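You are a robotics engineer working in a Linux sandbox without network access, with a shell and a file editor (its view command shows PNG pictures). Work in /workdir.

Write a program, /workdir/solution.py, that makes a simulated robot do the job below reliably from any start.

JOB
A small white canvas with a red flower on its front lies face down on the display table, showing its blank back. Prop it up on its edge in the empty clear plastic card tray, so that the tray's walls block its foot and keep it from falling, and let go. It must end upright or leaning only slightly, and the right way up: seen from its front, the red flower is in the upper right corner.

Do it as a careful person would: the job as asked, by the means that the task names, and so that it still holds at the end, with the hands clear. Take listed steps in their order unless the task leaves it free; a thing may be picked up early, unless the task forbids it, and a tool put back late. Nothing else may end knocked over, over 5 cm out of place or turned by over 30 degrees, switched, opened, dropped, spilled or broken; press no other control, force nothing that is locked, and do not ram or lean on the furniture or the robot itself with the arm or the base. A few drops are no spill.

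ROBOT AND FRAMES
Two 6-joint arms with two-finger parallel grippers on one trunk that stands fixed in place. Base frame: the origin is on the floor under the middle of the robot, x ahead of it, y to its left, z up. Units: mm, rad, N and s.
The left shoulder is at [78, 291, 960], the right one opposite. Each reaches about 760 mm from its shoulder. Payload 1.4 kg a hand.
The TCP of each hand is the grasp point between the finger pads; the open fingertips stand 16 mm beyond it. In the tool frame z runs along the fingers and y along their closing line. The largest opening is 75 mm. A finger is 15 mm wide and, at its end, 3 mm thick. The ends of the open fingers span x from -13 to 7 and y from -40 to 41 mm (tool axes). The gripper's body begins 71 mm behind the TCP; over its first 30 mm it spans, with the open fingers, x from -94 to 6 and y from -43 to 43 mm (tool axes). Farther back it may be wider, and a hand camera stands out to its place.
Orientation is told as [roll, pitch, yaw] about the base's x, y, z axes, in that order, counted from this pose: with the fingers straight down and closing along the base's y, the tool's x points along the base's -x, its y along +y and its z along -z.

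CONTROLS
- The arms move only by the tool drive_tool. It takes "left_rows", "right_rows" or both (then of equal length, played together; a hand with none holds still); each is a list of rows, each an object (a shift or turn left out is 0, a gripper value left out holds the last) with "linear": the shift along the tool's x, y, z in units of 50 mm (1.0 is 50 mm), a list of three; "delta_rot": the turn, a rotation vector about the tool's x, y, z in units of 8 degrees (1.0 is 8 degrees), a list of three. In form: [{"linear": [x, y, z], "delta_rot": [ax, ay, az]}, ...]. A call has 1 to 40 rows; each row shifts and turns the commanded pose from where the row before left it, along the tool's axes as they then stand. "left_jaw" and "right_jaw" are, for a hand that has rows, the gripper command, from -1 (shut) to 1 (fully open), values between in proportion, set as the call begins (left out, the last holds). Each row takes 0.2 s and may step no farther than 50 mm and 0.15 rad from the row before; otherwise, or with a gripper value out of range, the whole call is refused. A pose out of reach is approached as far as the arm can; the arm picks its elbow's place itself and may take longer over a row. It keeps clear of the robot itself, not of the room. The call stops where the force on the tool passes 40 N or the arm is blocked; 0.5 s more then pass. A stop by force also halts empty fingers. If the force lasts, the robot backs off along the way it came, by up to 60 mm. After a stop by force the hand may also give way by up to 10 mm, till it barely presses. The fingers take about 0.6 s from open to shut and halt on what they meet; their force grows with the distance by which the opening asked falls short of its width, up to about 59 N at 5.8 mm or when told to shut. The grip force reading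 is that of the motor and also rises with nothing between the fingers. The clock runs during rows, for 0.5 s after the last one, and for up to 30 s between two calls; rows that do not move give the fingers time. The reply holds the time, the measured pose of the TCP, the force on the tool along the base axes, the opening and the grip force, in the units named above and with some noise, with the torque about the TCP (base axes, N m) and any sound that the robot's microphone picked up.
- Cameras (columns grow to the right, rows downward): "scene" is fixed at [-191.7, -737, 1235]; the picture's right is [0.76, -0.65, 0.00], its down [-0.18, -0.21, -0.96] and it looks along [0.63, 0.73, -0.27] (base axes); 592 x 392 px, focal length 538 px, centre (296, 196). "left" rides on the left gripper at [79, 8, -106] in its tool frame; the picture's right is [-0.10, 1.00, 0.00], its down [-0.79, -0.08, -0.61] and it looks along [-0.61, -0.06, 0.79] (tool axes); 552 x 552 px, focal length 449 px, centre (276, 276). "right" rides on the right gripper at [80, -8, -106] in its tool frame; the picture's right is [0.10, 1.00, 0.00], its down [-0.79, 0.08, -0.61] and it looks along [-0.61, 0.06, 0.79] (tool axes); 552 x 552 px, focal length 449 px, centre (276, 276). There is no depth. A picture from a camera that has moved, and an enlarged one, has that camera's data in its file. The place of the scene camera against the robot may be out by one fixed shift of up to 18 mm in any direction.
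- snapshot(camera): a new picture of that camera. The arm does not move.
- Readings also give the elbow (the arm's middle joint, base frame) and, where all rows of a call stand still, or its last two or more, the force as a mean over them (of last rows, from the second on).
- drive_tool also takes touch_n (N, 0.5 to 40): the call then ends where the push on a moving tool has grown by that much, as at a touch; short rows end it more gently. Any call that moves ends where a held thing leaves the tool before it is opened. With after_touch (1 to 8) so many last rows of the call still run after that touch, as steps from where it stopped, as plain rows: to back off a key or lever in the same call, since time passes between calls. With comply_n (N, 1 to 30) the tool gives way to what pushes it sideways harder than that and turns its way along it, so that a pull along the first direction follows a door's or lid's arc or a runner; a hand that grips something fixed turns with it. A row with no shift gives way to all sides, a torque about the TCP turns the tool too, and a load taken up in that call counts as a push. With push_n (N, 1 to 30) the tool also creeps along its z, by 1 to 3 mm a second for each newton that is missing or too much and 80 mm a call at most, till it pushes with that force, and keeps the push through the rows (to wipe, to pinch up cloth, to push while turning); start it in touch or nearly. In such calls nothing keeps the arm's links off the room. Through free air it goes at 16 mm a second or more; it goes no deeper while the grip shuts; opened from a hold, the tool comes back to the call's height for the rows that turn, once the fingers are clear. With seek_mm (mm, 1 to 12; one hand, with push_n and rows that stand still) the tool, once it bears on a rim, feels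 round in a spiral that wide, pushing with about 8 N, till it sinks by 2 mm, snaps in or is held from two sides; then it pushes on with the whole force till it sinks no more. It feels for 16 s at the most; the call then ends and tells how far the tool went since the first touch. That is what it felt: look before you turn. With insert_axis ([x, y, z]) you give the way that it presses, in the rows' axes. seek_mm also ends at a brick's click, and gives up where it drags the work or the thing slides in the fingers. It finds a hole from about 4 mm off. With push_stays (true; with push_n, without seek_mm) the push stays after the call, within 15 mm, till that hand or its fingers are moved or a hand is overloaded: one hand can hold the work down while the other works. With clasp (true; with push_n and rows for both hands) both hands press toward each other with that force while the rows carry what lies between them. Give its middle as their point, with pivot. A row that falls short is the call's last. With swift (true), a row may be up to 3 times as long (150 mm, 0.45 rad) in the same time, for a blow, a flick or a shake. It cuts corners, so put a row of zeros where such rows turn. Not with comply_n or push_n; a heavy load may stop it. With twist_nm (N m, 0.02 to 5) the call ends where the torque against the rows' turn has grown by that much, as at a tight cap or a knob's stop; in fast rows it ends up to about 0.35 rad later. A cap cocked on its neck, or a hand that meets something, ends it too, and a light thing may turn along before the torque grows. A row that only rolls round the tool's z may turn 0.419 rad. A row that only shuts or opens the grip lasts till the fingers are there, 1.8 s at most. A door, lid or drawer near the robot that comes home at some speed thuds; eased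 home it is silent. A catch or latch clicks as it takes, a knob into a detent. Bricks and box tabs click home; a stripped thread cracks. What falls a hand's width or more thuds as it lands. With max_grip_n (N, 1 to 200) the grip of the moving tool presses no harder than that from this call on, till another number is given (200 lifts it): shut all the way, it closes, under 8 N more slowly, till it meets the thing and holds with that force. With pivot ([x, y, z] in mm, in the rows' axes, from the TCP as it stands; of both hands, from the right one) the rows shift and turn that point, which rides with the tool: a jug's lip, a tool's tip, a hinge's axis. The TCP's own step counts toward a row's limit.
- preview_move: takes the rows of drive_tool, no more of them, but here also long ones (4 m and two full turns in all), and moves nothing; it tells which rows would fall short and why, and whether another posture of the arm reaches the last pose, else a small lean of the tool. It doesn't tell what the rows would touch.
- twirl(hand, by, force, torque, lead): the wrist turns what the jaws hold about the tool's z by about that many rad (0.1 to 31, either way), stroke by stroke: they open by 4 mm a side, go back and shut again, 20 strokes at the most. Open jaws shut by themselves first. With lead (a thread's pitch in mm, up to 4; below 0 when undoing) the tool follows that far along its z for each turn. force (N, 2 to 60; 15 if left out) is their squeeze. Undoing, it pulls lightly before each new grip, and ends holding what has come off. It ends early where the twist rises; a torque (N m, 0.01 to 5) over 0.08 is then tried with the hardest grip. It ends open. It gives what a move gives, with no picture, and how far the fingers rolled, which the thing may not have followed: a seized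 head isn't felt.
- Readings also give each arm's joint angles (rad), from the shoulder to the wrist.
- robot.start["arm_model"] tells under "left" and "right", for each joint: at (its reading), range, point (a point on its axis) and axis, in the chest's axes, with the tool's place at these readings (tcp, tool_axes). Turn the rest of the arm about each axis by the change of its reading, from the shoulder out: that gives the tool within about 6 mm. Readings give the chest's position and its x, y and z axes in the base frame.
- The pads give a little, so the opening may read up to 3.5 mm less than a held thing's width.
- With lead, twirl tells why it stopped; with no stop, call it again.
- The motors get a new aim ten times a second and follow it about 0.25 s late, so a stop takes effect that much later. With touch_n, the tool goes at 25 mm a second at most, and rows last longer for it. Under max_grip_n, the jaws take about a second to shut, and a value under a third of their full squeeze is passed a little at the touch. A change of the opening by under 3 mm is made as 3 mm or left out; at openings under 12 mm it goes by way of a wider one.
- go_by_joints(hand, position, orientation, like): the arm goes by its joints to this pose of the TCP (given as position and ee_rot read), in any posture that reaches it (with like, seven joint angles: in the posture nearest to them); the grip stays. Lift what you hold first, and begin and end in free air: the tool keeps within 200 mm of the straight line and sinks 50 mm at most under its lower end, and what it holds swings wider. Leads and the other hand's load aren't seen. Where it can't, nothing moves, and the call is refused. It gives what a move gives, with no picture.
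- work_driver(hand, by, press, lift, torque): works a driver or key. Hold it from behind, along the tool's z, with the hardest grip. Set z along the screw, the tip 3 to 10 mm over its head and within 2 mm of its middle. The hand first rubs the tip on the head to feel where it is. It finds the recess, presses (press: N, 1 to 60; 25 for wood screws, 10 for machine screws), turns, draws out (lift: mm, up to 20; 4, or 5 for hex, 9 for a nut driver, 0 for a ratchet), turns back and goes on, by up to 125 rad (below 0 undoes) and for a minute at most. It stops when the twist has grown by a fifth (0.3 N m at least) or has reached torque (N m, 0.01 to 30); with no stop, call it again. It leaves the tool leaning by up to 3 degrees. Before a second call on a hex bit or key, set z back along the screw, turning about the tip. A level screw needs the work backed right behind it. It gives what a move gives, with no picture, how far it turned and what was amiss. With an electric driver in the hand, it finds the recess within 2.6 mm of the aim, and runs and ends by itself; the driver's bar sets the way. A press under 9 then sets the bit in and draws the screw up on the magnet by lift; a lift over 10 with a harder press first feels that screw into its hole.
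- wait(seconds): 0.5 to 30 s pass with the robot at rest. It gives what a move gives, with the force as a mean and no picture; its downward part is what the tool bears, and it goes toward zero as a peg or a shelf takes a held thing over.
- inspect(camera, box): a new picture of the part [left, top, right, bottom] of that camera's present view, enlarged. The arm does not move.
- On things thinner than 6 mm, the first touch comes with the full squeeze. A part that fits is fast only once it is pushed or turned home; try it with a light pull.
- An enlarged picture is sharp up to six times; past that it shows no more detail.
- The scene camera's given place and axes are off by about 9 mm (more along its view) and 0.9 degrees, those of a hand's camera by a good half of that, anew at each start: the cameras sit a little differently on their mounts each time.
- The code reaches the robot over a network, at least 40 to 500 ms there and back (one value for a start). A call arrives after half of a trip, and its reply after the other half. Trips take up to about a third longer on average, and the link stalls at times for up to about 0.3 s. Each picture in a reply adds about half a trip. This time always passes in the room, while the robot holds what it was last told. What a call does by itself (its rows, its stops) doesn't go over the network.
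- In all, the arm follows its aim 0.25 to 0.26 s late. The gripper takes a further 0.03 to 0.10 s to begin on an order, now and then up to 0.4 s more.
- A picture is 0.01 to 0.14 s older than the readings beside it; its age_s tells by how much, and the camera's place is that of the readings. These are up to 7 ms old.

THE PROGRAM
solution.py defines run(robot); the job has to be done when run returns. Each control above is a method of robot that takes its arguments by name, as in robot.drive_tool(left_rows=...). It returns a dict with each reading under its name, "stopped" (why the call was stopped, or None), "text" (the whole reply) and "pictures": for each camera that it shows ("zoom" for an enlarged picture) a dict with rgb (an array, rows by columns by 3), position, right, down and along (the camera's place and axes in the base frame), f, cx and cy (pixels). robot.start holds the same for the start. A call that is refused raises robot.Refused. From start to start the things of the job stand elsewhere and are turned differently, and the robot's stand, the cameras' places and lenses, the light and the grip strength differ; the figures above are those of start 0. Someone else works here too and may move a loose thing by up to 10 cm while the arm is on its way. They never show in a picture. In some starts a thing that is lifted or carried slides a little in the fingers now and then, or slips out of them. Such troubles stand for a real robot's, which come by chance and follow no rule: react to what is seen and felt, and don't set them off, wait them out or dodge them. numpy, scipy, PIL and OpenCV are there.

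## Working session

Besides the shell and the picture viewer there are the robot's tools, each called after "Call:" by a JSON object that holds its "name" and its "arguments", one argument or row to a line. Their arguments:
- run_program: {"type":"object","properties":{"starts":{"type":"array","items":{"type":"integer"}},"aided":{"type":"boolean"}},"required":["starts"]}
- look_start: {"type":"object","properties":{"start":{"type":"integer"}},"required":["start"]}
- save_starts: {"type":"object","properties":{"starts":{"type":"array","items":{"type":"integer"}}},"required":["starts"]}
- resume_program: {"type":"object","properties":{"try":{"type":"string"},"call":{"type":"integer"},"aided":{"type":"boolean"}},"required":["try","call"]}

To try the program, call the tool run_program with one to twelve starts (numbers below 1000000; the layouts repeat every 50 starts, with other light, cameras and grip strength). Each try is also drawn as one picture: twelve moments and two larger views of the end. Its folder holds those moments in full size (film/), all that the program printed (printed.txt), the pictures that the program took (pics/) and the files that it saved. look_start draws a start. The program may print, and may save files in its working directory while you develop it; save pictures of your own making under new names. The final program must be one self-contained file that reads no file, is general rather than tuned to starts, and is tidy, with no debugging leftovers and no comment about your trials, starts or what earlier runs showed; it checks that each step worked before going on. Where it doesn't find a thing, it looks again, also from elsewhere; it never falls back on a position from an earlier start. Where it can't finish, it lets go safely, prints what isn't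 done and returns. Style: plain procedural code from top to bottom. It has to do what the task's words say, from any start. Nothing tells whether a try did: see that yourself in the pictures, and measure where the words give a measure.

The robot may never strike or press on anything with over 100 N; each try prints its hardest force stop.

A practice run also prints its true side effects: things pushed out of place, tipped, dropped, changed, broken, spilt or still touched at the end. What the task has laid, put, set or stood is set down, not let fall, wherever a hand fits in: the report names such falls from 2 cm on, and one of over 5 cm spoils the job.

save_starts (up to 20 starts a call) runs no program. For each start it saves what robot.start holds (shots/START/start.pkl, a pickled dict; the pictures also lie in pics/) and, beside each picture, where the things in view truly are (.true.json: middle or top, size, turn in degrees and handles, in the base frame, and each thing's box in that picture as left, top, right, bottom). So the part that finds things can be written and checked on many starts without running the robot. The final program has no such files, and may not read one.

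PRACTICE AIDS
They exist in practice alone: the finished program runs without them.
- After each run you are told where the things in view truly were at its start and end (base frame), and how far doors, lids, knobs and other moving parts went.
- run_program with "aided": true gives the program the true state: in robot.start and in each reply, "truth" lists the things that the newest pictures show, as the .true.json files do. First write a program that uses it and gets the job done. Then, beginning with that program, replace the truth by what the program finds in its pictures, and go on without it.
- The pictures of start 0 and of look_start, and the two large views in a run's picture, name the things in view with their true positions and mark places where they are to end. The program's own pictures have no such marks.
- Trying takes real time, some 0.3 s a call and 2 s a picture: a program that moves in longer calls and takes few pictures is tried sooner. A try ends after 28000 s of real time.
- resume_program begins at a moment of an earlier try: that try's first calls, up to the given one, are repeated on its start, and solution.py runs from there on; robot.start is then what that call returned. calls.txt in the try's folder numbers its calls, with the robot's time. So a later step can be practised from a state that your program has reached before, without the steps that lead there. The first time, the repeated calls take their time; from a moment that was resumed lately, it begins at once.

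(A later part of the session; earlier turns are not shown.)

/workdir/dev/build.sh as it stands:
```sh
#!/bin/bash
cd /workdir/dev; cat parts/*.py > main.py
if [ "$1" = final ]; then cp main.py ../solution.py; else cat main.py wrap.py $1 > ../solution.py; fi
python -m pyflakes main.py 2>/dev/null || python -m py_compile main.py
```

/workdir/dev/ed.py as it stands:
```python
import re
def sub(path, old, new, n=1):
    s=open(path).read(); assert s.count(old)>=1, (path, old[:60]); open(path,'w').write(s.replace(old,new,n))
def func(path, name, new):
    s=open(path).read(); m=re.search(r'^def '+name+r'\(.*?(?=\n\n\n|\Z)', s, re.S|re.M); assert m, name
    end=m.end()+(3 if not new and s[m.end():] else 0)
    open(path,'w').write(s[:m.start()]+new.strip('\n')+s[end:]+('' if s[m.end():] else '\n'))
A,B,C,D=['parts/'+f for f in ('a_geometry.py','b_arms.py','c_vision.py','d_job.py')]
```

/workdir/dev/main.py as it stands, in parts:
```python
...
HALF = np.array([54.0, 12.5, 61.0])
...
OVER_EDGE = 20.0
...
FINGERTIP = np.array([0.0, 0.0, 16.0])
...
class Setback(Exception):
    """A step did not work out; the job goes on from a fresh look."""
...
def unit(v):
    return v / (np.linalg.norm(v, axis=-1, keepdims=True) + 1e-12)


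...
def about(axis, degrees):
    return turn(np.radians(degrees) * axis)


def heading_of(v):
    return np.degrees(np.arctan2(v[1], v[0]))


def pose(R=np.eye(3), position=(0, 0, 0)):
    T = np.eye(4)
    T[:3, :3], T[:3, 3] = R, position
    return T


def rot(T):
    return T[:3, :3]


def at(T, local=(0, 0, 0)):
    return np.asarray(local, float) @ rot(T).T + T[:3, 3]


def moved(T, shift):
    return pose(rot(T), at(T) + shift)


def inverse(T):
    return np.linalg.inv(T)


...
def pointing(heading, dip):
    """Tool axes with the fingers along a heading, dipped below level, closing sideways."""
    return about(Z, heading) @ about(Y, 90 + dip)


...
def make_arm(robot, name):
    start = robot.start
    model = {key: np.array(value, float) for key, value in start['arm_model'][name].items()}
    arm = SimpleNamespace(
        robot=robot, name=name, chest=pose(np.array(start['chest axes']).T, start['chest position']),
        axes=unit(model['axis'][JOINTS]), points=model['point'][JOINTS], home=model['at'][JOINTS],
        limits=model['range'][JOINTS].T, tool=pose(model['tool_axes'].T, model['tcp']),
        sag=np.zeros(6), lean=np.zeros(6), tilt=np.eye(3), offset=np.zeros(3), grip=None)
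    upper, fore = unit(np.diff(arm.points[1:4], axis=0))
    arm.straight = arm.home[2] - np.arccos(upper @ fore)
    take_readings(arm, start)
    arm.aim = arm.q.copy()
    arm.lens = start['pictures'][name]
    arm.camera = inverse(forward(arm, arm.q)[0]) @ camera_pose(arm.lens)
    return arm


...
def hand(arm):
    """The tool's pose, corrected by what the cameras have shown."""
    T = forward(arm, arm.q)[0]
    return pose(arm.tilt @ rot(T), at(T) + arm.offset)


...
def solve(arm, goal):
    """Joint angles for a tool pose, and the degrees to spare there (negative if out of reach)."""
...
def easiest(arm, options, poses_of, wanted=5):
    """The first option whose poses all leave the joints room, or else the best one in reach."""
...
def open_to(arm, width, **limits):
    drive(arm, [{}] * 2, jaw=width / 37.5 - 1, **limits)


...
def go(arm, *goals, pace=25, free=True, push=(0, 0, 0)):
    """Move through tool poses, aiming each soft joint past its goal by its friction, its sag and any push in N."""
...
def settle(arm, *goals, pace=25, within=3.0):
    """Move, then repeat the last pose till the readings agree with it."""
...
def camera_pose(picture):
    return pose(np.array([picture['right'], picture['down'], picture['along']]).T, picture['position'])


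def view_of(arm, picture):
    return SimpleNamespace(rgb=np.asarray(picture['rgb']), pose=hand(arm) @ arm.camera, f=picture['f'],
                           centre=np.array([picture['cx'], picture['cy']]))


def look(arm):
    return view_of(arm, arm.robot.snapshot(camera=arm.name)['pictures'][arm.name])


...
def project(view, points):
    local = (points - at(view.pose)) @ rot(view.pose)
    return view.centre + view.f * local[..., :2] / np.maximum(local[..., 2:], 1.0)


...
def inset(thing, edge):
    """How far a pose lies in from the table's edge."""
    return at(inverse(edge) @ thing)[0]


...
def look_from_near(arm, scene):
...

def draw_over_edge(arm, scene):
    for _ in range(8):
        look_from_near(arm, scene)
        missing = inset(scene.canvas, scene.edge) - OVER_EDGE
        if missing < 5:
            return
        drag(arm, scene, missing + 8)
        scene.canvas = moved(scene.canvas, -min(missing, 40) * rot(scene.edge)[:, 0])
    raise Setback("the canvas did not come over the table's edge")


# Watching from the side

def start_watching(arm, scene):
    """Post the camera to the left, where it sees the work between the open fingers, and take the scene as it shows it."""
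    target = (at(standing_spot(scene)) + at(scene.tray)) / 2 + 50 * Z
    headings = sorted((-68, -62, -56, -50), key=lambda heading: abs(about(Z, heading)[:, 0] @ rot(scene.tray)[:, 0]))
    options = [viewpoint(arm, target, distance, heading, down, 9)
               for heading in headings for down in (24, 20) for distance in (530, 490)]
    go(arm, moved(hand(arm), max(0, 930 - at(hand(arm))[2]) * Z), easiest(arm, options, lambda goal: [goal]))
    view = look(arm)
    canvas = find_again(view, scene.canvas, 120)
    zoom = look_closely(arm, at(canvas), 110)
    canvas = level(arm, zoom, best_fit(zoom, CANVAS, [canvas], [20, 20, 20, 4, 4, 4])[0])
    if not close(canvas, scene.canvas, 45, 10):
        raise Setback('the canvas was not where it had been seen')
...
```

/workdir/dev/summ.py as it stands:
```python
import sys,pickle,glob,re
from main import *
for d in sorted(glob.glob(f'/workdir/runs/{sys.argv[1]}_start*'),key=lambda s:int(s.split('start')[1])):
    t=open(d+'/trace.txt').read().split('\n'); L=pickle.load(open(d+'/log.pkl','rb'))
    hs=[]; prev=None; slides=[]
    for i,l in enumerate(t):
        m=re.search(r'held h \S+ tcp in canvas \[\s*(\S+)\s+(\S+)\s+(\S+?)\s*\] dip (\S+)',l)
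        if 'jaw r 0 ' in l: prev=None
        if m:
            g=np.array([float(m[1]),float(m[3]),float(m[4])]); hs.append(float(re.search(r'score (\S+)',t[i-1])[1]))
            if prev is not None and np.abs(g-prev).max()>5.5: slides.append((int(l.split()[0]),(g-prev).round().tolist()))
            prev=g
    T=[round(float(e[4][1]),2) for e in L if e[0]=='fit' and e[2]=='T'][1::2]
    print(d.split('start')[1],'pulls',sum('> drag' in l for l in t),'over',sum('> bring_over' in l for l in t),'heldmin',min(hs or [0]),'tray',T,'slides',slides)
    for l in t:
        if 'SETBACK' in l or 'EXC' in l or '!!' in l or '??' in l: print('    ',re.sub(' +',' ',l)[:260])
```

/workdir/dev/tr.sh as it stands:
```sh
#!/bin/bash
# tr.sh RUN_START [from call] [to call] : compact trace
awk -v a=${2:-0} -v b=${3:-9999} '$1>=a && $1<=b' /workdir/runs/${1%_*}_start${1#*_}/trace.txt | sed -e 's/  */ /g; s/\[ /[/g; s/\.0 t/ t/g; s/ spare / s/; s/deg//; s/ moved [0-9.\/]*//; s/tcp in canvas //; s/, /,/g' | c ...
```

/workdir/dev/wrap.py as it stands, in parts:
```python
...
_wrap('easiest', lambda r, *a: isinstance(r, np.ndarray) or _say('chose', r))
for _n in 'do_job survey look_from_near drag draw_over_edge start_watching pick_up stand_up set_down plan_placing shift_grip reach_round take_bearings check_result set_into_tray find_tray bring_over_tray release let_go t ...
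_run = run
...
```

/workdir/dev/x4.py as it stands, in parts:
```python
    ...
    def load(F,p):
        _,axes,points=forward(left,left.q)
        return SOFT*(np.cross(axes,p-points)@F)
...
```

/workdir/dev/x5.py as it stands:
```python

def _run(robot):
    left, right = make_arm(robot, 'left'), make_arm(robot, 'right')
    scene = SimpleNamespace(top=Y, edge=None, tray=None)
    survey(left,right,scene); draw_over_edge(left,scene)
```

```bash
cd /workdir/dev; python - <<'EOF'
from ed import *
func(D,'drag','''
def hooked_pose(arm, scene, beyond):
    """The pose of the shut fingers hooked over the canvas's far edge; None if that is out of reach."""
    canvas, inward, leftward = scene.canvas, rot(scene.edge)[:, 0], rot(scene.edge)[:, 1]

    def hooked(option):
        aside, dip, swing = option
        local, way = aside * leftward @ rot(canvas), inward @ rot(canvas)
        across = np.min((HALF - local * np.sign(way)) / (np.abs(way) + 1e-9))
        far = at(canvas) + aside * leftward + (across + beyond) * inward + HALF[1] * Z
        R = pointing(heading_of(inward) + swing, dip)
        depth = min(13, 20 * np.tan(np.radians(dip)))
        return pose(R, far + depth / np.sin(np.radians(dip)) * R[:, 2] - R @ (FINGERTIP + 7 * X))

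    def poses(option):
        return [moved(hooked(option), 5 * inward + rise * Z) for rise in (0, 35)]

    try:
        return hooked(easiest(arm, itertools.product((12, 24), (35, 30, 25), (0, -10, -20)), poses, 3))
    except Setback:
        return None


def pull(arm, hooked, distance, inward):
    """Draw the canvas toward the robot by its far edge. Tell whether the fingers got down behind it."""
    behind = moved(hooked, 5 * inward)
    open_to(arm, 0, max_grip_n=10)
    go(arm, moved(behind, 60 * Z - 50 * inward))
    settle(arm, moved(behind, 35 * Z))
    go(arm, behind, pace=10, free=False)
    got_down = at(hand(arm))[2] < at(behind)[2] + 7
    drawn = moved(hooked, -distance * inward)
    go(arm, drawn, pace=6, free=False)
    go(arm, moved(drawn, 6 * inward + 12 * Z), moved(drawn, 60 * Z), pace=12)
    open_to(arm, 75)
    return got_down


def drag(arm, scene):
    """Stroke the canvas toward the robot with a fingertip pressed on it. On its side, the hand reaches farther."""
    inward = rot(scene.edge)[:, 0]

    def touching(place, dip, swing):
        R = pointing(heading_of(inward) + swing, dip) @ about(Z, -95)
        return pose(R, at(scene.canvas) + rot(scene.edge) @ [*place, HALF[1] - 5] - R @ FINGERTIP)

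    options = itertools.product(((30, 10), (15, 15), (0, 20), (-15, 25), (-25, 35)), (50, 45, 40), (-15, -22))
    place, dip, swing = easiest(arm, options, lambda option: [moved(touching(*option), 20 * Z)], 3)
    start, end = touching(place, dip, swing), touching((-48, place[1]), dip, swing)
    open_to(arm, 0, max_grip_n=10)
    go(arm, moved(start, 60 * Z - 40 * inward), moved(start, 20 * Z))
    go(arm, start, pace=8, free=False)
    go(arm, start, pace=8, free=False, push=-5 * Z - 1.5 * inward)
    go(arm, end, pace=5, free=False, push=-5 * Z - 4 * inward)
    go(arm, moved(end, 25 * Z), moved(end, 60 * Z - 30 * inward), pace=12, free=False)
    open_to(arm, 75)
''')
func(D,'draw_over_edge','''
def draw_over_edge(arm, scene):
    """Draw the canvas in strokes till it juts out. Each stroke that falls short corrects the next."""
    look_from_near(arm, scene)
    slack, beyond = 5.0, 0.0
    for stroke in range(24):
        before, inward = inset(scene.canvas, scene.edge), rot(scene.edge)[:, 0]
        wanted = min(before - OVER_EDGE, 40)
        if wanted < (5 if stroke < 5 else 9):
            return
        hooked = hooked_pose(arm, scene, beyond)
        if hooked is None:
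            drag(arm, scene)
            look_from_near(arm, scene)
            continue
        got_down = pull(arm, hooked, wanted + slack + beyond, inward)
        scene.canvas = moved(scene.canvas, -wanted * inward)
        look_from_near(arm, scene)
        short = wanted - before + inset(scene.canvas, scene.edge)
        if short < wanted + 3 and got_down:
            slack = np.clip(slack + min(0.7 * short, 9), 0, 22)
        elif 4 < short < wanted + 3:
            beyond = min(beyond + 8, 24)
    raise Setback("the canvas did not come over the table's edge")
''')
s=open('wrap.py').read().replace("look_from_near drag","look_from_near pull drag"); open('wrap.py','w').write(s)
s=open('summ.py').read().replace("sum('> drag' in l for l in t),","sum('> pull' in l for l in t),'drags',sum('> drag' in l for l in t),"); open('summ.py','w').write(s)
EOF
./build.sh x5.py
```

```text
(no output)
```

Call:
{"name": "run_program", "arguments": {
  "starts": [79,17,65,33],
  "aided": true
}}

```text
start 79: the program ran to its end; ended at 65 s after 28 calls; force stops 0; side effects: none; picture: runs/036_start79/film.png
truly, at the start (base frame, mm): red flower canvas middle [643.0, 31.0, 752.0], turned 180.0 degrees; right card tray top [654.0, -106.0, 742.0], turned 170.0 degrees; right acrylic card tray middle [654.0, -106.0, 785.0], turned 170.0 degrees; contact card bundle middle [661.0, -239.0, 773.0], turned -104.0 degrees; black loop flower middle [664.0, -363.0, 836.0], turned -89.0 degrees; business card stand middle [661.0, -239.0, 760.0], turned -104.0 degrees; picture sign middle [714.0, -252.0, 826.0], turned -104.0 degrees
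truly, at the end (base frame, mm): red flower canvas middle [622.0, 32.0, 752.0], turned -179.0 degrees; right card tray top [654.0, -106.0, 742.0], turned 170.0 degrees; right acrylic card tray middle [654.0, -106.0, 785.0], turned 170.0 degrees; workshop flyer pad middle [743.0, 202.0, 887.0], turned -95.0 degrees; clipboard middle [746.0, 202.0, 889.0], turned -95.0 degrees; wire easel middle [759.0, 201.0, 834.0], turned -95.0 degrees; black loop flower middle [664.0, -363.0, 836.0], turned -89.0 degrees; contact card bundle middle [661.0, -239.0, 773.0], turned -104.0 degrees; business card stand middle [661.0, -239.0, 760.0], turned -104.0 degrees; picture sign middle [714.0, -252.0, 826.0], turned -104.0 degrees; clipboard clip middle [788.0, 199.0, 1015.0], turned to -1.1 degrees (shut -3.0, open 25.0); small clear bottle middle [684.0, -388.0, 789.0], turned -90.0 degrees; ribbed blue vase middle [900.0, -106.0, 863.0], turned -90.0 degrees; mixed rose bunch middle [823.0, -366.0, 955.0], turned -90.0 degrees
truly, parts that move: clipboard clip turns from -3 (shut) to 25 (open) degrees: -1.1 at the start, -1.1 to -1.1 on the way, -1.1 at the end

start 17: the program ran to its end; ended at 60 s after 25 calls; force stops 0; side effects: none; picture: runs/036_start17/film.png
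truly, at the start (base frame, mm): red flower canvas middle [592.0, -19.0, 752.0], turned 180.0 degrees; right card tray top [622.0, -149.0, 742.0], turned -19.0 degrees; contact card bundle middle [611.0, -289.0, 773.0], turned -104.0 degrees; picture sign middle [664.0, -302.0, 826.0], turned -104.0 degrees; workshop flyer pad middle [693.0, 152.0, 887.0], turned -95.0 degrees; clipboard middle [696.0, 152.0, 889.0], turned -95.0 degrees; business card stand middle [611.0, -289.0, 760.0], turned -104.0 degrees; right acrylic card tray middle [622.0, -149.0, 785.0], turned -19.0 degrees; clipboard clip middle [738.0, 149.0, 1015.0], turned to -1.1 degrees (shut -3.0, open 25.0); wire easel middle [709.0, 151.0, 834.0], turned -95.0 degrees; wire flower middle [630.0, 319.0, 762.0], turned -90.0 degrees; small clear bottle middle [634.0, -438.0, 789.0], turned -90.0 degrees
truly, at the end (base frame, mm): red flower canvas middle [567.0, -23.0, 752.0], turned -174.0 degrees; right card tray top [622.0, -149.0, 742.0], turned -19.0 degrees; right acrylic card tray middle [622.0, -149.0, 785.0], turned -19.0 degrees; black loop flower middle [614.0, -413.0, 836.0], turned -89.0 degrees; workshop flyer pad middle [693.0, 152.0, 887.0], turned -95.0 degrees; clipboard middle [696.0, 152.0, 889.0], turned -95.0 degrees; wire easel middle [709.0, 151.0, 834.0], turned -95.0 degrees; contact card bundle middle [611.0, -289.0, 773.0], turned -104.0 degrees; picture sign middle [664.0, -302.0, 826.0], turned -104.0 degrees; business card stand middle [611.0, -289.0, 760.0], turned -104.0 degrees; small clear bottle middle [634.0, -438.0, 789.0], turned -90.0 degrees; clipboard clip middle [738.0, 149.0, 1015.0], turned to -1.1 degrees (shut -3.0, open 25.0); mixed rose bunch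 middle [773.0, -416.0, 955.0], turned -90.0 degrees; ribbed blue vase middle [850.0, -156.0, 863.0], turned -90.0 degrees; gold-necked bottle middle [776.0, -436.0, 869.0], turned -90.0 degrees
truly, parts that move: clipboard clip turns from -3 (shut) to 25 (open) degrees: -1.1 at the start, -1.1 to -1.1 on the way, -1.1 at the end

start 65: the program ran to its end; ended at 147 s after 65 calls; force stops 0; side effects: none; picture: runs/036_start65/film.png
truly, at the start (base frame, mm): red flower canvas middle [593.0, 31.0, 752.0], turned 180.0 degrees; right card tray top [612.0, -94.0, 742.0], turned 166.0 degrees; right acrylic card tray middle [612.0, -94.0, 785.0], turned 166.0 degrees; wire flower middle [580.0, 466.0, 771.0], turned -102.0 degrees; contact card bundle middle [611.0, -239.0, 773.0], turned -104.0 degrees; picture sign middle [664.0, -252.0, 826.0], turned -104.0 degrees; black loop flower middle [614.0, -363.0, 836.0], turned -89.0 degrees; business card stand middle [611.0, -239.0, 760.0], turned -104.0 degrees; potted scarlet roses middle [635.0, 559.0, 813.0], turned -90.0 degrees; wire flower middle [630.0, 369.0, 762.0], turned -90.0 degrees
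truly, at the end (base frame, mm): red flower canvas middle [574.0, 29.0, 752.0], turned -177.0 degrees; right card tray top [612.0, -94.0, 742.0], turned 166.0 degrees; right acrylic card tray middle [612.0, -94.0, 785.0], turned 166.0 degrees; black loop flower middle [614.0, -363.0, 836.0], turned -89.0 degrees; workshop flyer pad middle [688.0, 206.0, 883.0], turned -95.0 degrees; clipboard middle [691.0, 206.0, 885.0], turned -95.0 degrees; wire easel middle [709.0, 201.0, 834.0], turned -95.0 degrees; contact card bundle middle [611.0, -239.0, 773.0], turned -104.0 degrees; business card stand middle [611.0, -239.0, 760.0], turned -104.0 degrees; picture sign middle [664.0, -252.0, 826.0], turned -104.0 degrees; clipboard clip middle [741.0, 202.0, 1007.0], turned to -0.9 degrees (shut -3.0, open 25.0); small clear bottle middle [634.0, -388.0, 789.0], turned -90.0 degrees; wire flower middle [630.0, 369.0, 762.0], turned -90.0 degrees; mixed rose bunch middle [773.0, -366.0, 955.0], turned -90.0 degrees; ribbed blue vase middle [850.0, -106.0, 863.0], turned -90.0 degrees; gold-necked bottle middle [776.0, -386.0, 869.0], turned -90.0 degrees
truly, parts that move: clipboard clip turns from -3 (shut) to 25 (open) degrees: -1.1 at the start, -1.1 to -0.9 on the way, -0.9 at the end

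start 33: the program ran to its end; ended at 74 s after 32 calls; force stops 0; side effects: none; picture: runs/036_start33/film.png
truly, at the start (base frame, mm): red flower canvas middle [642.0, -19.0, 752.0], turned -180.0 degrees; right card tray top [751.0, -110.0, 742.0], turned 1.0 degrees; contact card bundle middle [661.0, -289.0, 773.0], turned -104.0 degrees
truly, at the end (base frame, mm): red flower canvas middle [621.0, -18.0, 752.0], turned -177.0 degrees; right card tray top [751.0, -110.0, 742.0], turned 1.0 degrees; right acrylic card tray middle [751.0, -110.0, 785.0], turned 1.0 degrees; workshop flyer pad middle [743.0, 152.0, 887.0], turned -95.0 degrees; clipboard middle [746.0, 152.0, 889.0], turned -95.0 degrees; wire easel middle [759.0, 151.0, 834.0], turned -95.0 degrees; black loop flower middle [664.0, -413.0, 836.0], turned -89.0 degrees; contact card bundle middle [661.0, -289.0, 773.0], turned -104.0 degrees; business card stand middle [661.0, -289.0, 760.0], turned -104.0 degrees; picture sign middle [714.0, -302.0, 826.0], turned -104.0 degrees; clipboard clip middle [788.0, 149.0, 1015.0], turned to -1.1 degrees (shut -3.0, open 25.0); small clear bottle middle [684.0, -438.0, 789.0], turned -90.0 degrees; ribbed blue vase middle [900.0, -156.0, 863.0], turned -90.0 degrees; mixed rose bunch middle [823.0, -416.0, 955.0], turned -90.0 degrees
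truly, parts that move: clipboard clip turns from -3 (shut) to 25 (open) degrees: -1.1 at the start, -1.1 to -1.1 on the way, -1.1 at the end
```

View /workdir/runs/036_start65/film.png

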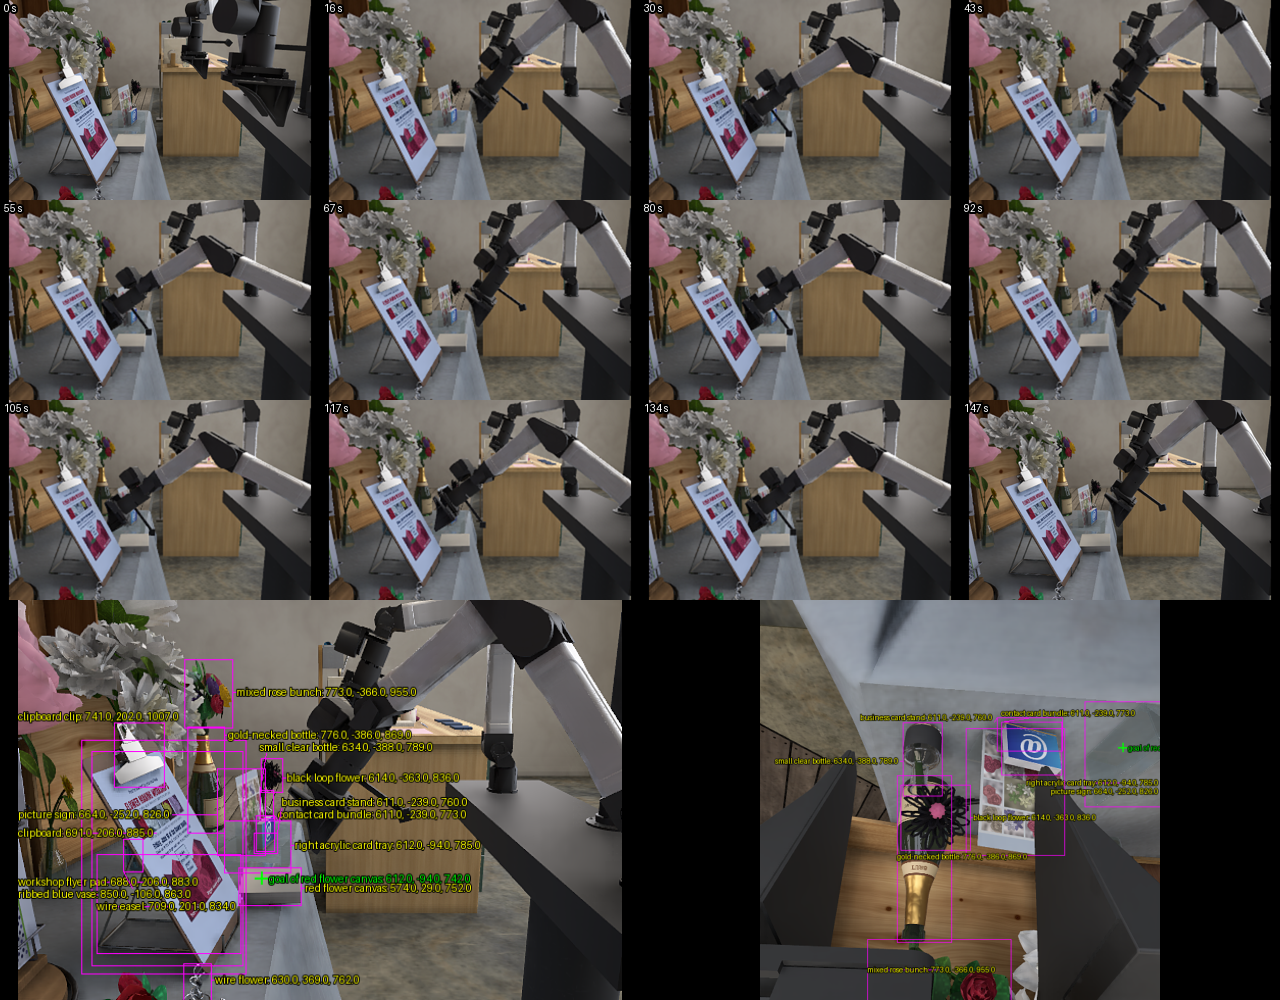

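```bash
cd /workdir/dev; ./tr.sh 036_65 5 70 | grep -v "FIT\|level\|jaw\|look_from" | head -70; ls /workdir/runs/036_start65 /workdir/runs/036_start65/pics | head -40
```

```text
 5 11.0 go r [380. -350. 1000.] err [-0.1 0.5 0.7] 0.2 s28 w75.0 C=[593,31,752] y180 t90
 5 11.0 > draw_over_edge
 6 15.7 go l [476.7 32.9 845.2] err [-0.6 0. -1.2] 0.4 s27 w75.0 C=[593,31,752] y180 t90
 8 18.4 go l [505.8 55.2 845.2] err [0.6 1.8 -1.3] 0.4 s23 w75.0 C=[593,31,752] y180 t90
 9 18.4 EDGE [573.4 42.6 740.0 hx1.5 upz+ t0.0] inset 42.9
 9 18.4 chose (12,35,0)
 9 18.4 > pull
 11 27.5 go l [634.5 56.2 826.9] err [-1.4 0.2 -1.3] 0.5 s16 w0.2 C=[593,31,752] y180 t90
 12 29.2 go l [684.5 57.6 801.9] err [-1. -0.2 -5. ] 0.5 s5 w0.2 C=[593,31,752] y180 t90
 13 30.5 go l [684.5 57.6 801.9] err [-2.7 1.5 -9.6] 0.8 s5 w0.2 C=[593,31,752] y180 t90
 14 31.7 go l [684.5 57.6 801.9] err [0.2 0.1 -2.6] 0.3 s5 w0.2 C=[593,31,752] y180 t90
 15 33.6 go l [684.5 57.6 766.9] err [0.6 0.1 3.5] 0.1 s5 w0.2 C=[593,31,752] y180 t90
 16 36.3 go l [651.5 56.7 766.9] err [1.3 0.3 1.9] 0.4 s14 w0.2 C=[592,31,752] y-180 t90
 17 38.9 go l [651.5 56.7 826.9] err [0.7 -0.1 1.9] 0.3 s13 w0.2 C=[592,31,752] y-180 t90
 19 43.1 go l [483.2 54.7 845.2] err [0.9 1.2 2. ] 0.6 s26 w75.0 C=[592,31,752] y-180 t90
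 20 43.1 EDGE [572.4 41.8 740.0 hx1.5 upz+ t0.0] inset 42.6
 20 43.1 chose (12,35,0)
 20 43.1 > pull
 22 52.5 go l [633.2 55.4 826.9] err [-0.5 0.4 3.2] 0.2 s17 w0.0 C=[592,31,752] y-180 t90
 23 54.2 go l [683.2 56.7 801.9] err [1.6 -1.3 3.9] 0.4 s6 w0.0 C=[592,31,752] y-180 t90
 24 55.5 go l [683.2 56.7 801.9] err [-0.3 0.5 -2.1] 0.2 s6 w0.0 C=[592,31,752] y-180 t90
 25 57.3 go l [683.2 56.7 766.9] err [0.9 0.9 4.2] 0.4 s6 w0.0 C=[592,31,752] y-180 t90
 26 60.6 go l [641.6 55.6 766.9] err [2.7 0. 3.1] 1.0 s16 w0.0 C=[587,30,752] y-179 t90
 27 63.3 go l [641.6 55.6 826.9] err [-0.6 0.6 -1.4] 0.3 s15 w0.0 C=[587,30,752] y-179 t90
 29 67.4 go l [482.2 53.8 845.2] err [-0.7 -0.2 -0.5] 0.2 s26 w74.3 C=[587,30,752] y-179 t90
 30 67.4 EDGE [571.9 41.7 740.0 hx1.5 upz+ t0.0] inset 38.0
 30 67.4 chose (12,35,0)
 30 67.4 > pull
 32 76.9 go l [627.9 55.2 826.9] err [-1.1 0.4 2.6] 0.2 s17 w0.0 C=[587,30,752] y-179 t90
 33 78.5 go l [677.9 56.5 801.9] err [4. -1.9 9.5] 1.0 s7 w0.0 C=[587,30,752] y-179 t90
 34 79.8 go l [677.9 56.5 801.9] err [0.2 0.9 -2. ] 0.3 s7 w0.0 C=[587,30,752] y-179 t90
 35 81.7 go l [677.9 56.5 766.9] err [0.7 -2.9 4.6] 0.6 s7 w0.0 C=[587,30,752] y-179 t90
 36 85.0 go l [632.9 55.3 766.9] err [3.7 0.4 3.5] 1.3 s17 w0.0 C=[579,30,752] y-177 t90
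 37 87.6 go l [632.9 55.3 826.9] err [-1.1 1.1 -2.9] 0.3 s17 w0.0 C=[579,30,752] y-177 t90
 39 91.8 go l [481.7 53.8 845.2] err [0.6 -0.1 0.4] 0.4 s26 w75.0 C=[579,30,752] y-177 t90
 40 91.8 EDGE [572.5 41.2 740.0 hx1.5 upz+ t0.0] inset 30.0
 40 91.8 chose (12,35,0)
 40 91.8 > pull
 42 101.6 go l [620.1 54.5 826.9] err [0.8 0.5 1.5] 0.2 s19 w0.0 C=[579,30,752] y-177 t90
 43 103.3 go l [670.1 55.8 801.9] err [1.4 -1.3 4.9] 0.5 s9 w0.0 C=[579,30,752] y-177 t90
 44 104.5 go l [670.1 55.8 801.9] err [-0.8 0.8 -3.1] 0.2 s9 w0.0 C=[579,30,752] y-177 t90
 45 105.8 go l [670.1 55.8 801.9] err [-1.6 0.6 -4.4] 0.7 s9 w0.0 C=[579,30,752] y-177 t90
 46 107.1 go l [670.1 55.8 801.9] err [-1.7 -0.4 -4. ] 0.6 s9 w0.0 C=[579,30,752] y-177 t90
 47 108.3 go l [670.1 55.8 801.9] err [-1.3 0.6 -4.3] 0.4 s9 w0.0 C=[579,30,752] y-177 t90
 48 110.2 go l [670.1 55.8 766.9] err [0.9 1.5 3.4] 0.2 s10 w0.0 C=[579,30,752] y-178 t90
 49 112.9 go l [633.1 54.8 766.9] err [2.4 -0.5 2.5] 0.5 s17 w0.0 C=[576,29,752] y-177 t90
 50 115.5 go l [633.1 54.8 826.9] err [-0.1 -0.9 -0.9] 0.2 s17 w0.0 C=[576,29,752] y-177 t90
 52 119.7 go l [482.2 53.3 845.2] err [-0.3 0.7 -0.3] 0.2 s26 w74.5 C=[576,29,752] y-177 t90
 53 119.7 EDGE [572.5 40.6 740.0 hx1.5 upz+ t0.0] inset 27.2
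 53 119.7 chose (12,35,0)
 53 119.7 > pull
 55 129.4 go l [617.3 53.7 826.9] err [-0.4 0.4 1.5] 0.3 s19 w0.0 C=[576,29,752] y-177 t90
 56 131.1 go l [667.3 55. 801.9] err [2.4 -1.2 5. ] 0.5 s10 w0.0 C=[576,29,752] y-177 t90
 57 132.3 go l [667.3 55. 801.9] err [-0.4 1. -3.1] 0.3 s10 w0.0 C=[576,29,752] y-177 t90
 58 133.6 go l [667.3 55. 801.9] err [-1.3 1.4 -4.1] 0.6 s10 w0.0 C=[576,29,752] y-177 t90
 59 134.9 go l [667.3 55. 801.9] err [-0.1 -1.6 -0.9] 0.2 s10 w0.0 C=[576,29,752] y-177 t90
 60 136.7 go l [667.3 55. 766.9] err [0.2 1.6 2.7] 0.1 s10 w0.0 C=[576,29,752] y-177 t90
 61 139.4 go l [633.1 54.1 766.9] err [1.1 0.8 1.1] 0.6 s17 w0.0 C=[574,29,752] y-177 t90
 62 142.1 go l [633.1 54.1 826.9] err [-0.3 0.3 -1. ] 0.2 s16 w0.0 C=[574,29,752] y-177 t90
 64 146.4 go l [482.2 52.6 845.2] err [-0.2 0.1 -0.7] 0.3 s26 w75.0 C=[574,29,752] y-177 t90
 65 146.4 EDGE [572.5 40.5 740.0 hx1.5 upz+ t0.0] inset 25.0
 65 146.4 end cpu 11.822772646 C=[574,29,752] y-177 t90 T=[612,-94,785] y166 t0
/workdir/runs/036_start65:
calls.txt
film
film.png
log.pkl
pics
printed.txt
solution.py
trace.txt

/workdir/runs/036_start65/pics:
000_left.json
000_left.png
000_right.json
000_right.png
000_scene.json
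000_scene.png
003_right.json
003_right.png
004_zoom.json
004_zoom.png
009_left.json
009_left.png
011_left.json
011_left.png
026_left.json
026_left.png
040_left.json
040_left.png
054_left.json
054_left.png
071_left.json
071_left.png
086_left.json
086_left.png
```

```bash
cd /workdir/dev; cat > m1.py <<'EOF'
import pickle,cv2,numpy as np,glob,sys
from main import *
np.set_printoptions(precision=1,suppress=True)
ims=[]
for r in sys.argv[1:]:
    L=pickle.load(open(f'/workdir/runs/{r}/log.pkl','rb'))
    p=[e for e in L if e[0]=='pic' and 'left' in e[3]][0]; pic=p[3]['left']
    d=[e for e in L if e[0]=='drive' and e[1]<p[1]][-1][3]
    R=Rotation.from_euler('xyz',d['left_ee_rot']).as_matrix()@np.diag([-1,1,-1.])
    T=pose(R,d['left_position']); v=SimpleNamespace(pose=camera_pose(pic),f=pic['f'],centre=np.array([pic['cx'],pic['cy']]))
    print(r,'cam in tool',at(inverse(T)@v.pose),v.f,d['left_width'])
    im=np.ascontiguousarray(pic['rgb']).copy(); im=np.clip(im*(130/im.mean()),0,255).astype(np.uint8)
    for s in (-1,1):
        for x in (7,-8):
            q=project(v,at(T,[x,s*37.5,16])); cv2.circle(im,tuple(q.astype(int)),2,(255,0,0),-1)
    ims.append(np.ascontiguousarray(im[::-1,::-1]))
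cv2.imwrite('/tmp/a.png',np.vstack([np.hstack(ims[:2]),np.hstack(ims[2:])])[...,::-1])
EOF
python m1.py 036_start65 036_start17 036_start79 036_start33
```

```text
036_start65 cam in tool [  78.6    7.8 -103.9] 449.3 75.0
036_start17 cam in tool [  80.4    7.8 -105.8] 449.3 75.0
036_start79 cam in tool [  79.8    7.8 -106.2] 449.3 75.0
036_start33 cam in tool [  80.1    7.  -106.1] 449.3 75.0
```

View /tmp/a.png

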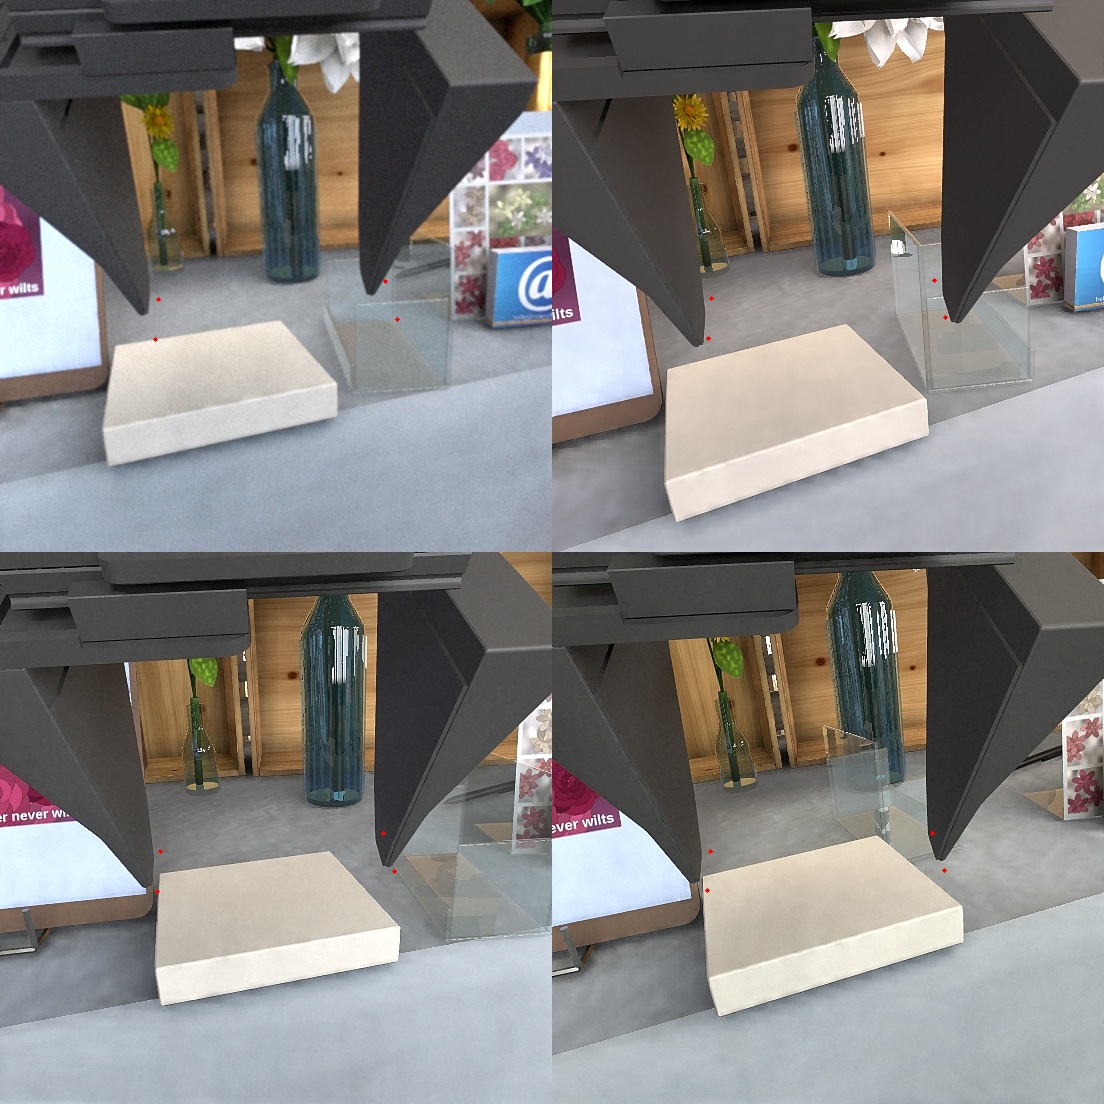

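```bash
cd /workdir/dev; python - <<'EOF'
import pickle,cv2,numpy as np
ims=[]
for s in (0,3,7,12,19,25,31,44):
    st=pickle.load(open(f'/workdir/shots/{s}/start.pkl','rb'))
    for h in ('left','right'): ims.append(cv2.resize(np.ascontiguousarray(st['pictures'][h]['rgb']),(340,340),interpolation=cv2.INTER_AREA))
cv2.imwrite('/tmp/a.png',np.vstack([np.hstack(ims[i:i+4]) for i in range(0,16,4)])[...,::-1])
EOF
ls /workdir/shots | wc -l
```

```text
50
```

View /tmp/a.png

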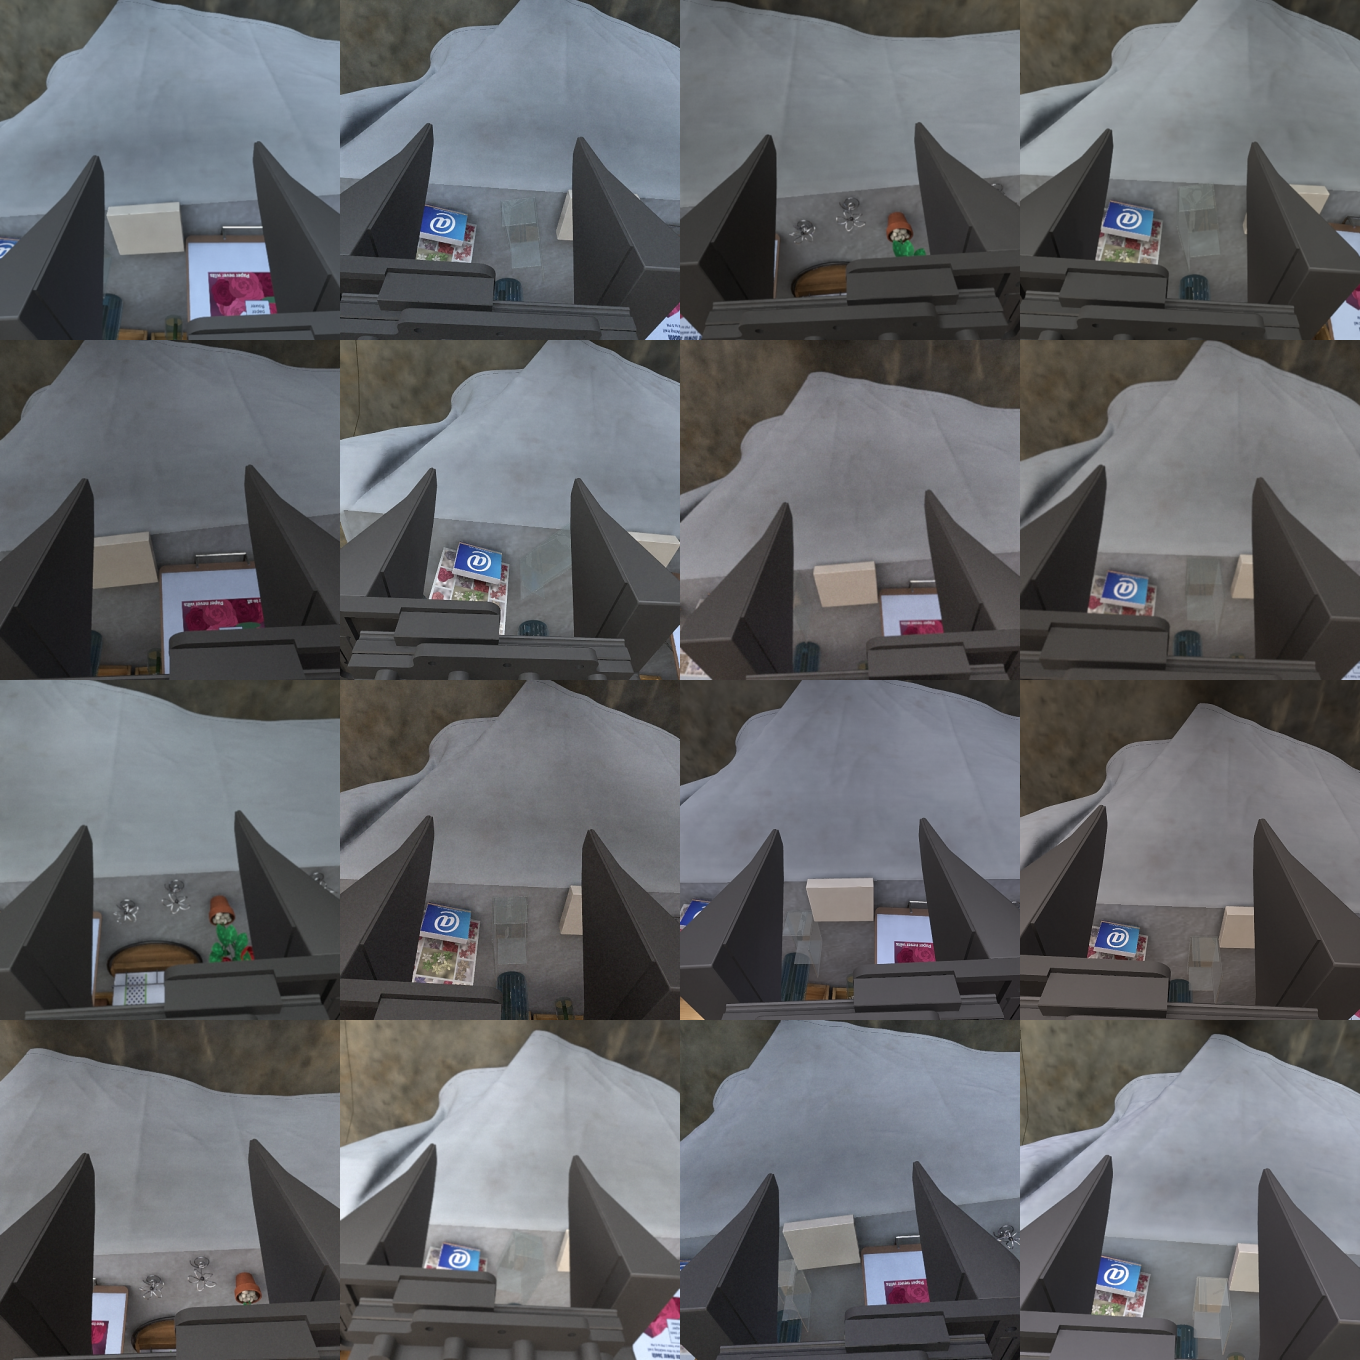

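```bash
cd /workdir/dev; python - <<'EOF'
from ed import *
sub(C,'''def look(arm):''','''def fingertip_ray(view, tip):
    """The ray, in the camera's axes, to the point of a dark finger that stands up into the picture near a given place."""
    left, top = (project(view, tip) - 70).astype(int)
    window = cv2.GaussianBlur(view.rgb[top:top + 140, left:left + 140].mean(2), (0, 0), 1)
    dark = window < np.sqrt(np.median(window[:30]) * np.quantile(window, 0.05)) * 1.1
    labels = cv2.connectedComponents(dark.astype(np.uint8))[1]
    rows, columns = np.nonzero(labels == np.bincount(labels[-1], dark[-1]).argmax())
    point = left + columns[rows < rows.min() + 4].mean() + 0.5, top + rows.min()
    return unit(np.r_[point - view.centre, view.f])


def seat_camera(arm):
    """Correct the camera's place on the hand by where it shows the two open fingertips."""
    view, tips = view_of(arm, arm.lens), np.array([[7, -39, 16], [7, 39, 16]])
    rays = [rot(arm.camera) @ fingertip_ray(view, tip) for tip in at(hand(arm), tips)]
    across = np.array([np.eye(3) - np.outer(ray, ray) for ray in rays])
    place = np.linalg.solve(across.sum(0), np.einsum('kij,kj->i', across, tips))
    if np.linalg.norm(place - at(arm.camera)) < 28 and np.abs(across[0] @ (place - tips[0])).max() < 2:
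        arm.camera = pose(rot(arm.camera), place)


def look(arm):''')
EOF
./build.sh; cat > m2.py <<'EOF'
import pickle
from main import *
np.set_printoptions(precision=1,suppress=True,linewidth=200)
for h in ('left','right'):
    D=[]
    for s in range(50):
        st=pickle.load(open(f'/workdir/shots/{s}/start.pkl','rb'))
        a=make_arm(SimpleNamespace(start=st),h); c=a.camera.copy()
        view, tips = view_of(a, a.lens), np.array([[7, -39, 16], [7, 39, 16]])
        rays = [rot(a.camera) @ fingertip_ray(view, tip) for tip in at(hand(a), tips)]
        seat_camera(a)
        r=np.cross(rays[0],at(a.camera)-tips[0])
        D.append([*(at(a.camera)-at(c))@rot(c),np.linalg.norm(r),*at(c)])
    D=np.array(D); print(h,'mean',D.mean(0),'sd',D.std(0),'max',np.abs(D).max(0),'unchanged',np.where(D[:,0]==0)[0])
    print(D[:,2].round())
EOF
python m2.py
```

```text
left mean [   0.4   -1.7    1.8    0.4   79.6    7.8 -105.7] sd [3.  3.2 6.1 1.6 0.4 0.3 0.4] max [  8.6   7.7  13.9  11.7  82.1   8.6 106.2] unchanged [12]
[ 9. -6.  7. -2.  2. -5. -0. 11. -7.  2. 10. 12.  0.  5. 10. -2. -4.  7.  9.  3. -3.  7. -7. -2. -3. -5. -7. -4. -6.  6.  9. 14. -6. -1.  1.  6.  7.  2. -1.  7.  8.  7. -7. -1. -6. -7.  7.  7.  2.
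  8.]
right mean [   0.4   -1.4    1.5    0.8   79.5   -7.8 -106.8] sd [3.3 3.1 5.4 4.  0.5 0.5 0.2] max [  7.    7.2  14.3  29.1  80.6   8.8 107.3] unchanged [37]
[ 0. -3.  6. -5. 10.  8. -0. -6. -2.  4. -0. -3.  6. -8. 10. -1.  6.  5. -4. 10. -4. -1.  6. -0.  6.  8.  3. -2. -5.  2. -7. -8.  4. -0.  3.  3. -5.  0.  4. -1.  1.  4. -7.  5.  7. 12. 14. -3.  5.
 -1.]
```

```bash
cd /workdir/dev; sed -i 's/np.array(\[\[7, -39, 16\], \[7, 39, 16\]\])/np.array([[6, -39.4, 15], [6, 39.4, 15]])/' parts/c_vision.py m2.py; python - <<'EOF'
import pickle,cv2,numpy as np
ims=[]
for s,h in ((12,'left'),(37,'right')):
    st=pickle.load(open(f'/workdir/shots/{s}/start.pkl','rb'))
    ims.append(st['pictures'][h]['rgb'])
cv2.imwrite('/tmp/a.png',np.hstack(ims)[...,::-1])
EOF
```

```text
(no output)
```

View /tmp/a.png

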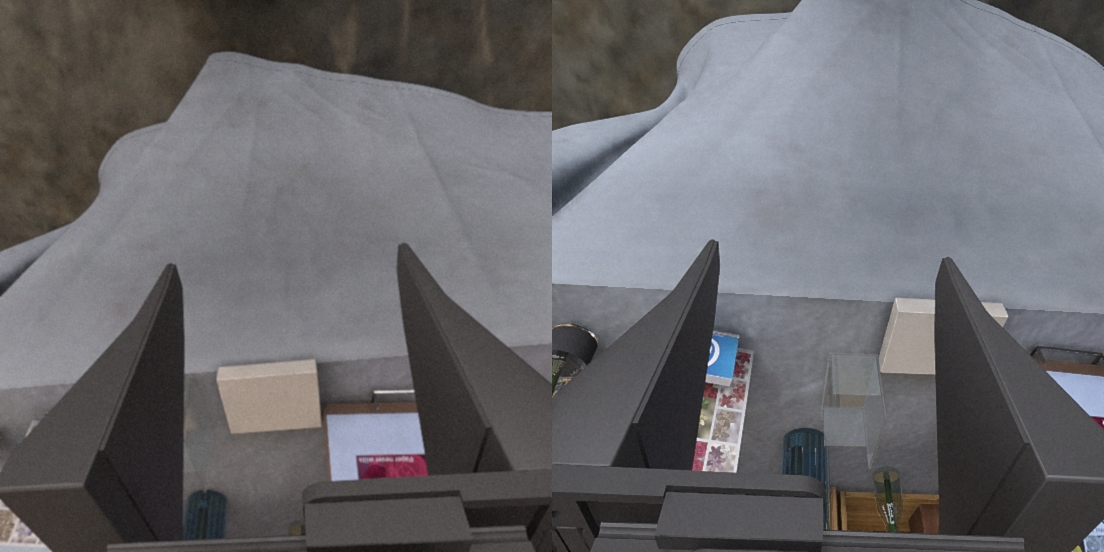

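```bash
cd /workdir/dev; for t in 0.72 0.78 0.84; do sed -i "s/    dark = window < .*/    dark = window < $t * np.median(window[:50])/" parts/c_vision.py; ./build.sh; echo $t; python m2.py | grep mean; done;  sed -i "s/    dark = window < .*/    dark = window < 0.78 * np.median(window[:50])/" parts/c_vision.py
```

```text
0.72
left mean [   0.4   -0.3    0.1    0.2   79.6    7.8 -105.7] sd [3.1 3.5 6.3 0.1 0.4 0.3 0.4] max [  8.8   9.3  12.6   0.5  82.1   8.6 106.2] unchanged []
right mean [   0.3    0.1   -0.2    0.2   79.5   -7.8 -106.8] sd [3.3 3.3 5.8 0.1 0.5 0.5 0.2] max [  7.1   6.9  12.9   0.6  80.6   8.8 107.3] unchanged []
0.78
left mean [   0.4   -0.3    0.1    0.2   79.6    7.8 -105.7] sd [3.1 3.5 6.3 0.1 0.4 0.3 0.4] max [  8.8   9.3  12.5   0.5  82.1   8.6 106.2] unchanged []
right mean [   0.4    0.1   -0.1    0.2   79.5   -7.8 -106.8] sd [3.3 3.3 5.7 0.1 0.5 0.5 0.2] max [  7.1   6.9  12.9   0.5  80.6   8.8 107.3] unchanged []
0.84
left mean [   0.4   -0.1   -0.     0.2   79.6    7.8 -105.7] sd [3.1 3.4 6.3 0.3 0.4 0.3 0.4] max [  8.8   9.3  12.4   2.2  82.1   8.6 106.2] unchanged []
right mean [   0.3    0.2   -0.2    0.6   79.5   -7.8 -106.8] sd [3.3 3.3 5.7 2.6 0.5 0.5 0.2] max [  7.2   6.9  13.   18.5  80.6   8.8 107.3] unchanged [17]
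```

```bash
cd /workdir/dev; sed -i "s/    dark = window < .*/    dark = window < 0.75 * np.median(window[:50])/" parts/c_vision.py; python - <<'EOF'
from ed import *
sub(B,'''camera_pose(arm.lens)
''','''camera_pose(arm.lens)
    seat_camera(arm)
''')
EOF
ls -d ../runs/*_start5; r=$(ls -d ../runs/*_start5 | tail -1 | sed 's/.*runs.//; s/_start/_/'); ./tr.sh $r | awk '/pick_up/{p=1} p' | sed 's/ T=.*//' | head -75
```

```text
../runs/011_start5
../runs/027_start5
../runs/028_start5
../runs/029_start5awk: fatal: cannot open file `/workdir/runs/029_start5/trace.txt' for reading: No such file or directory
```

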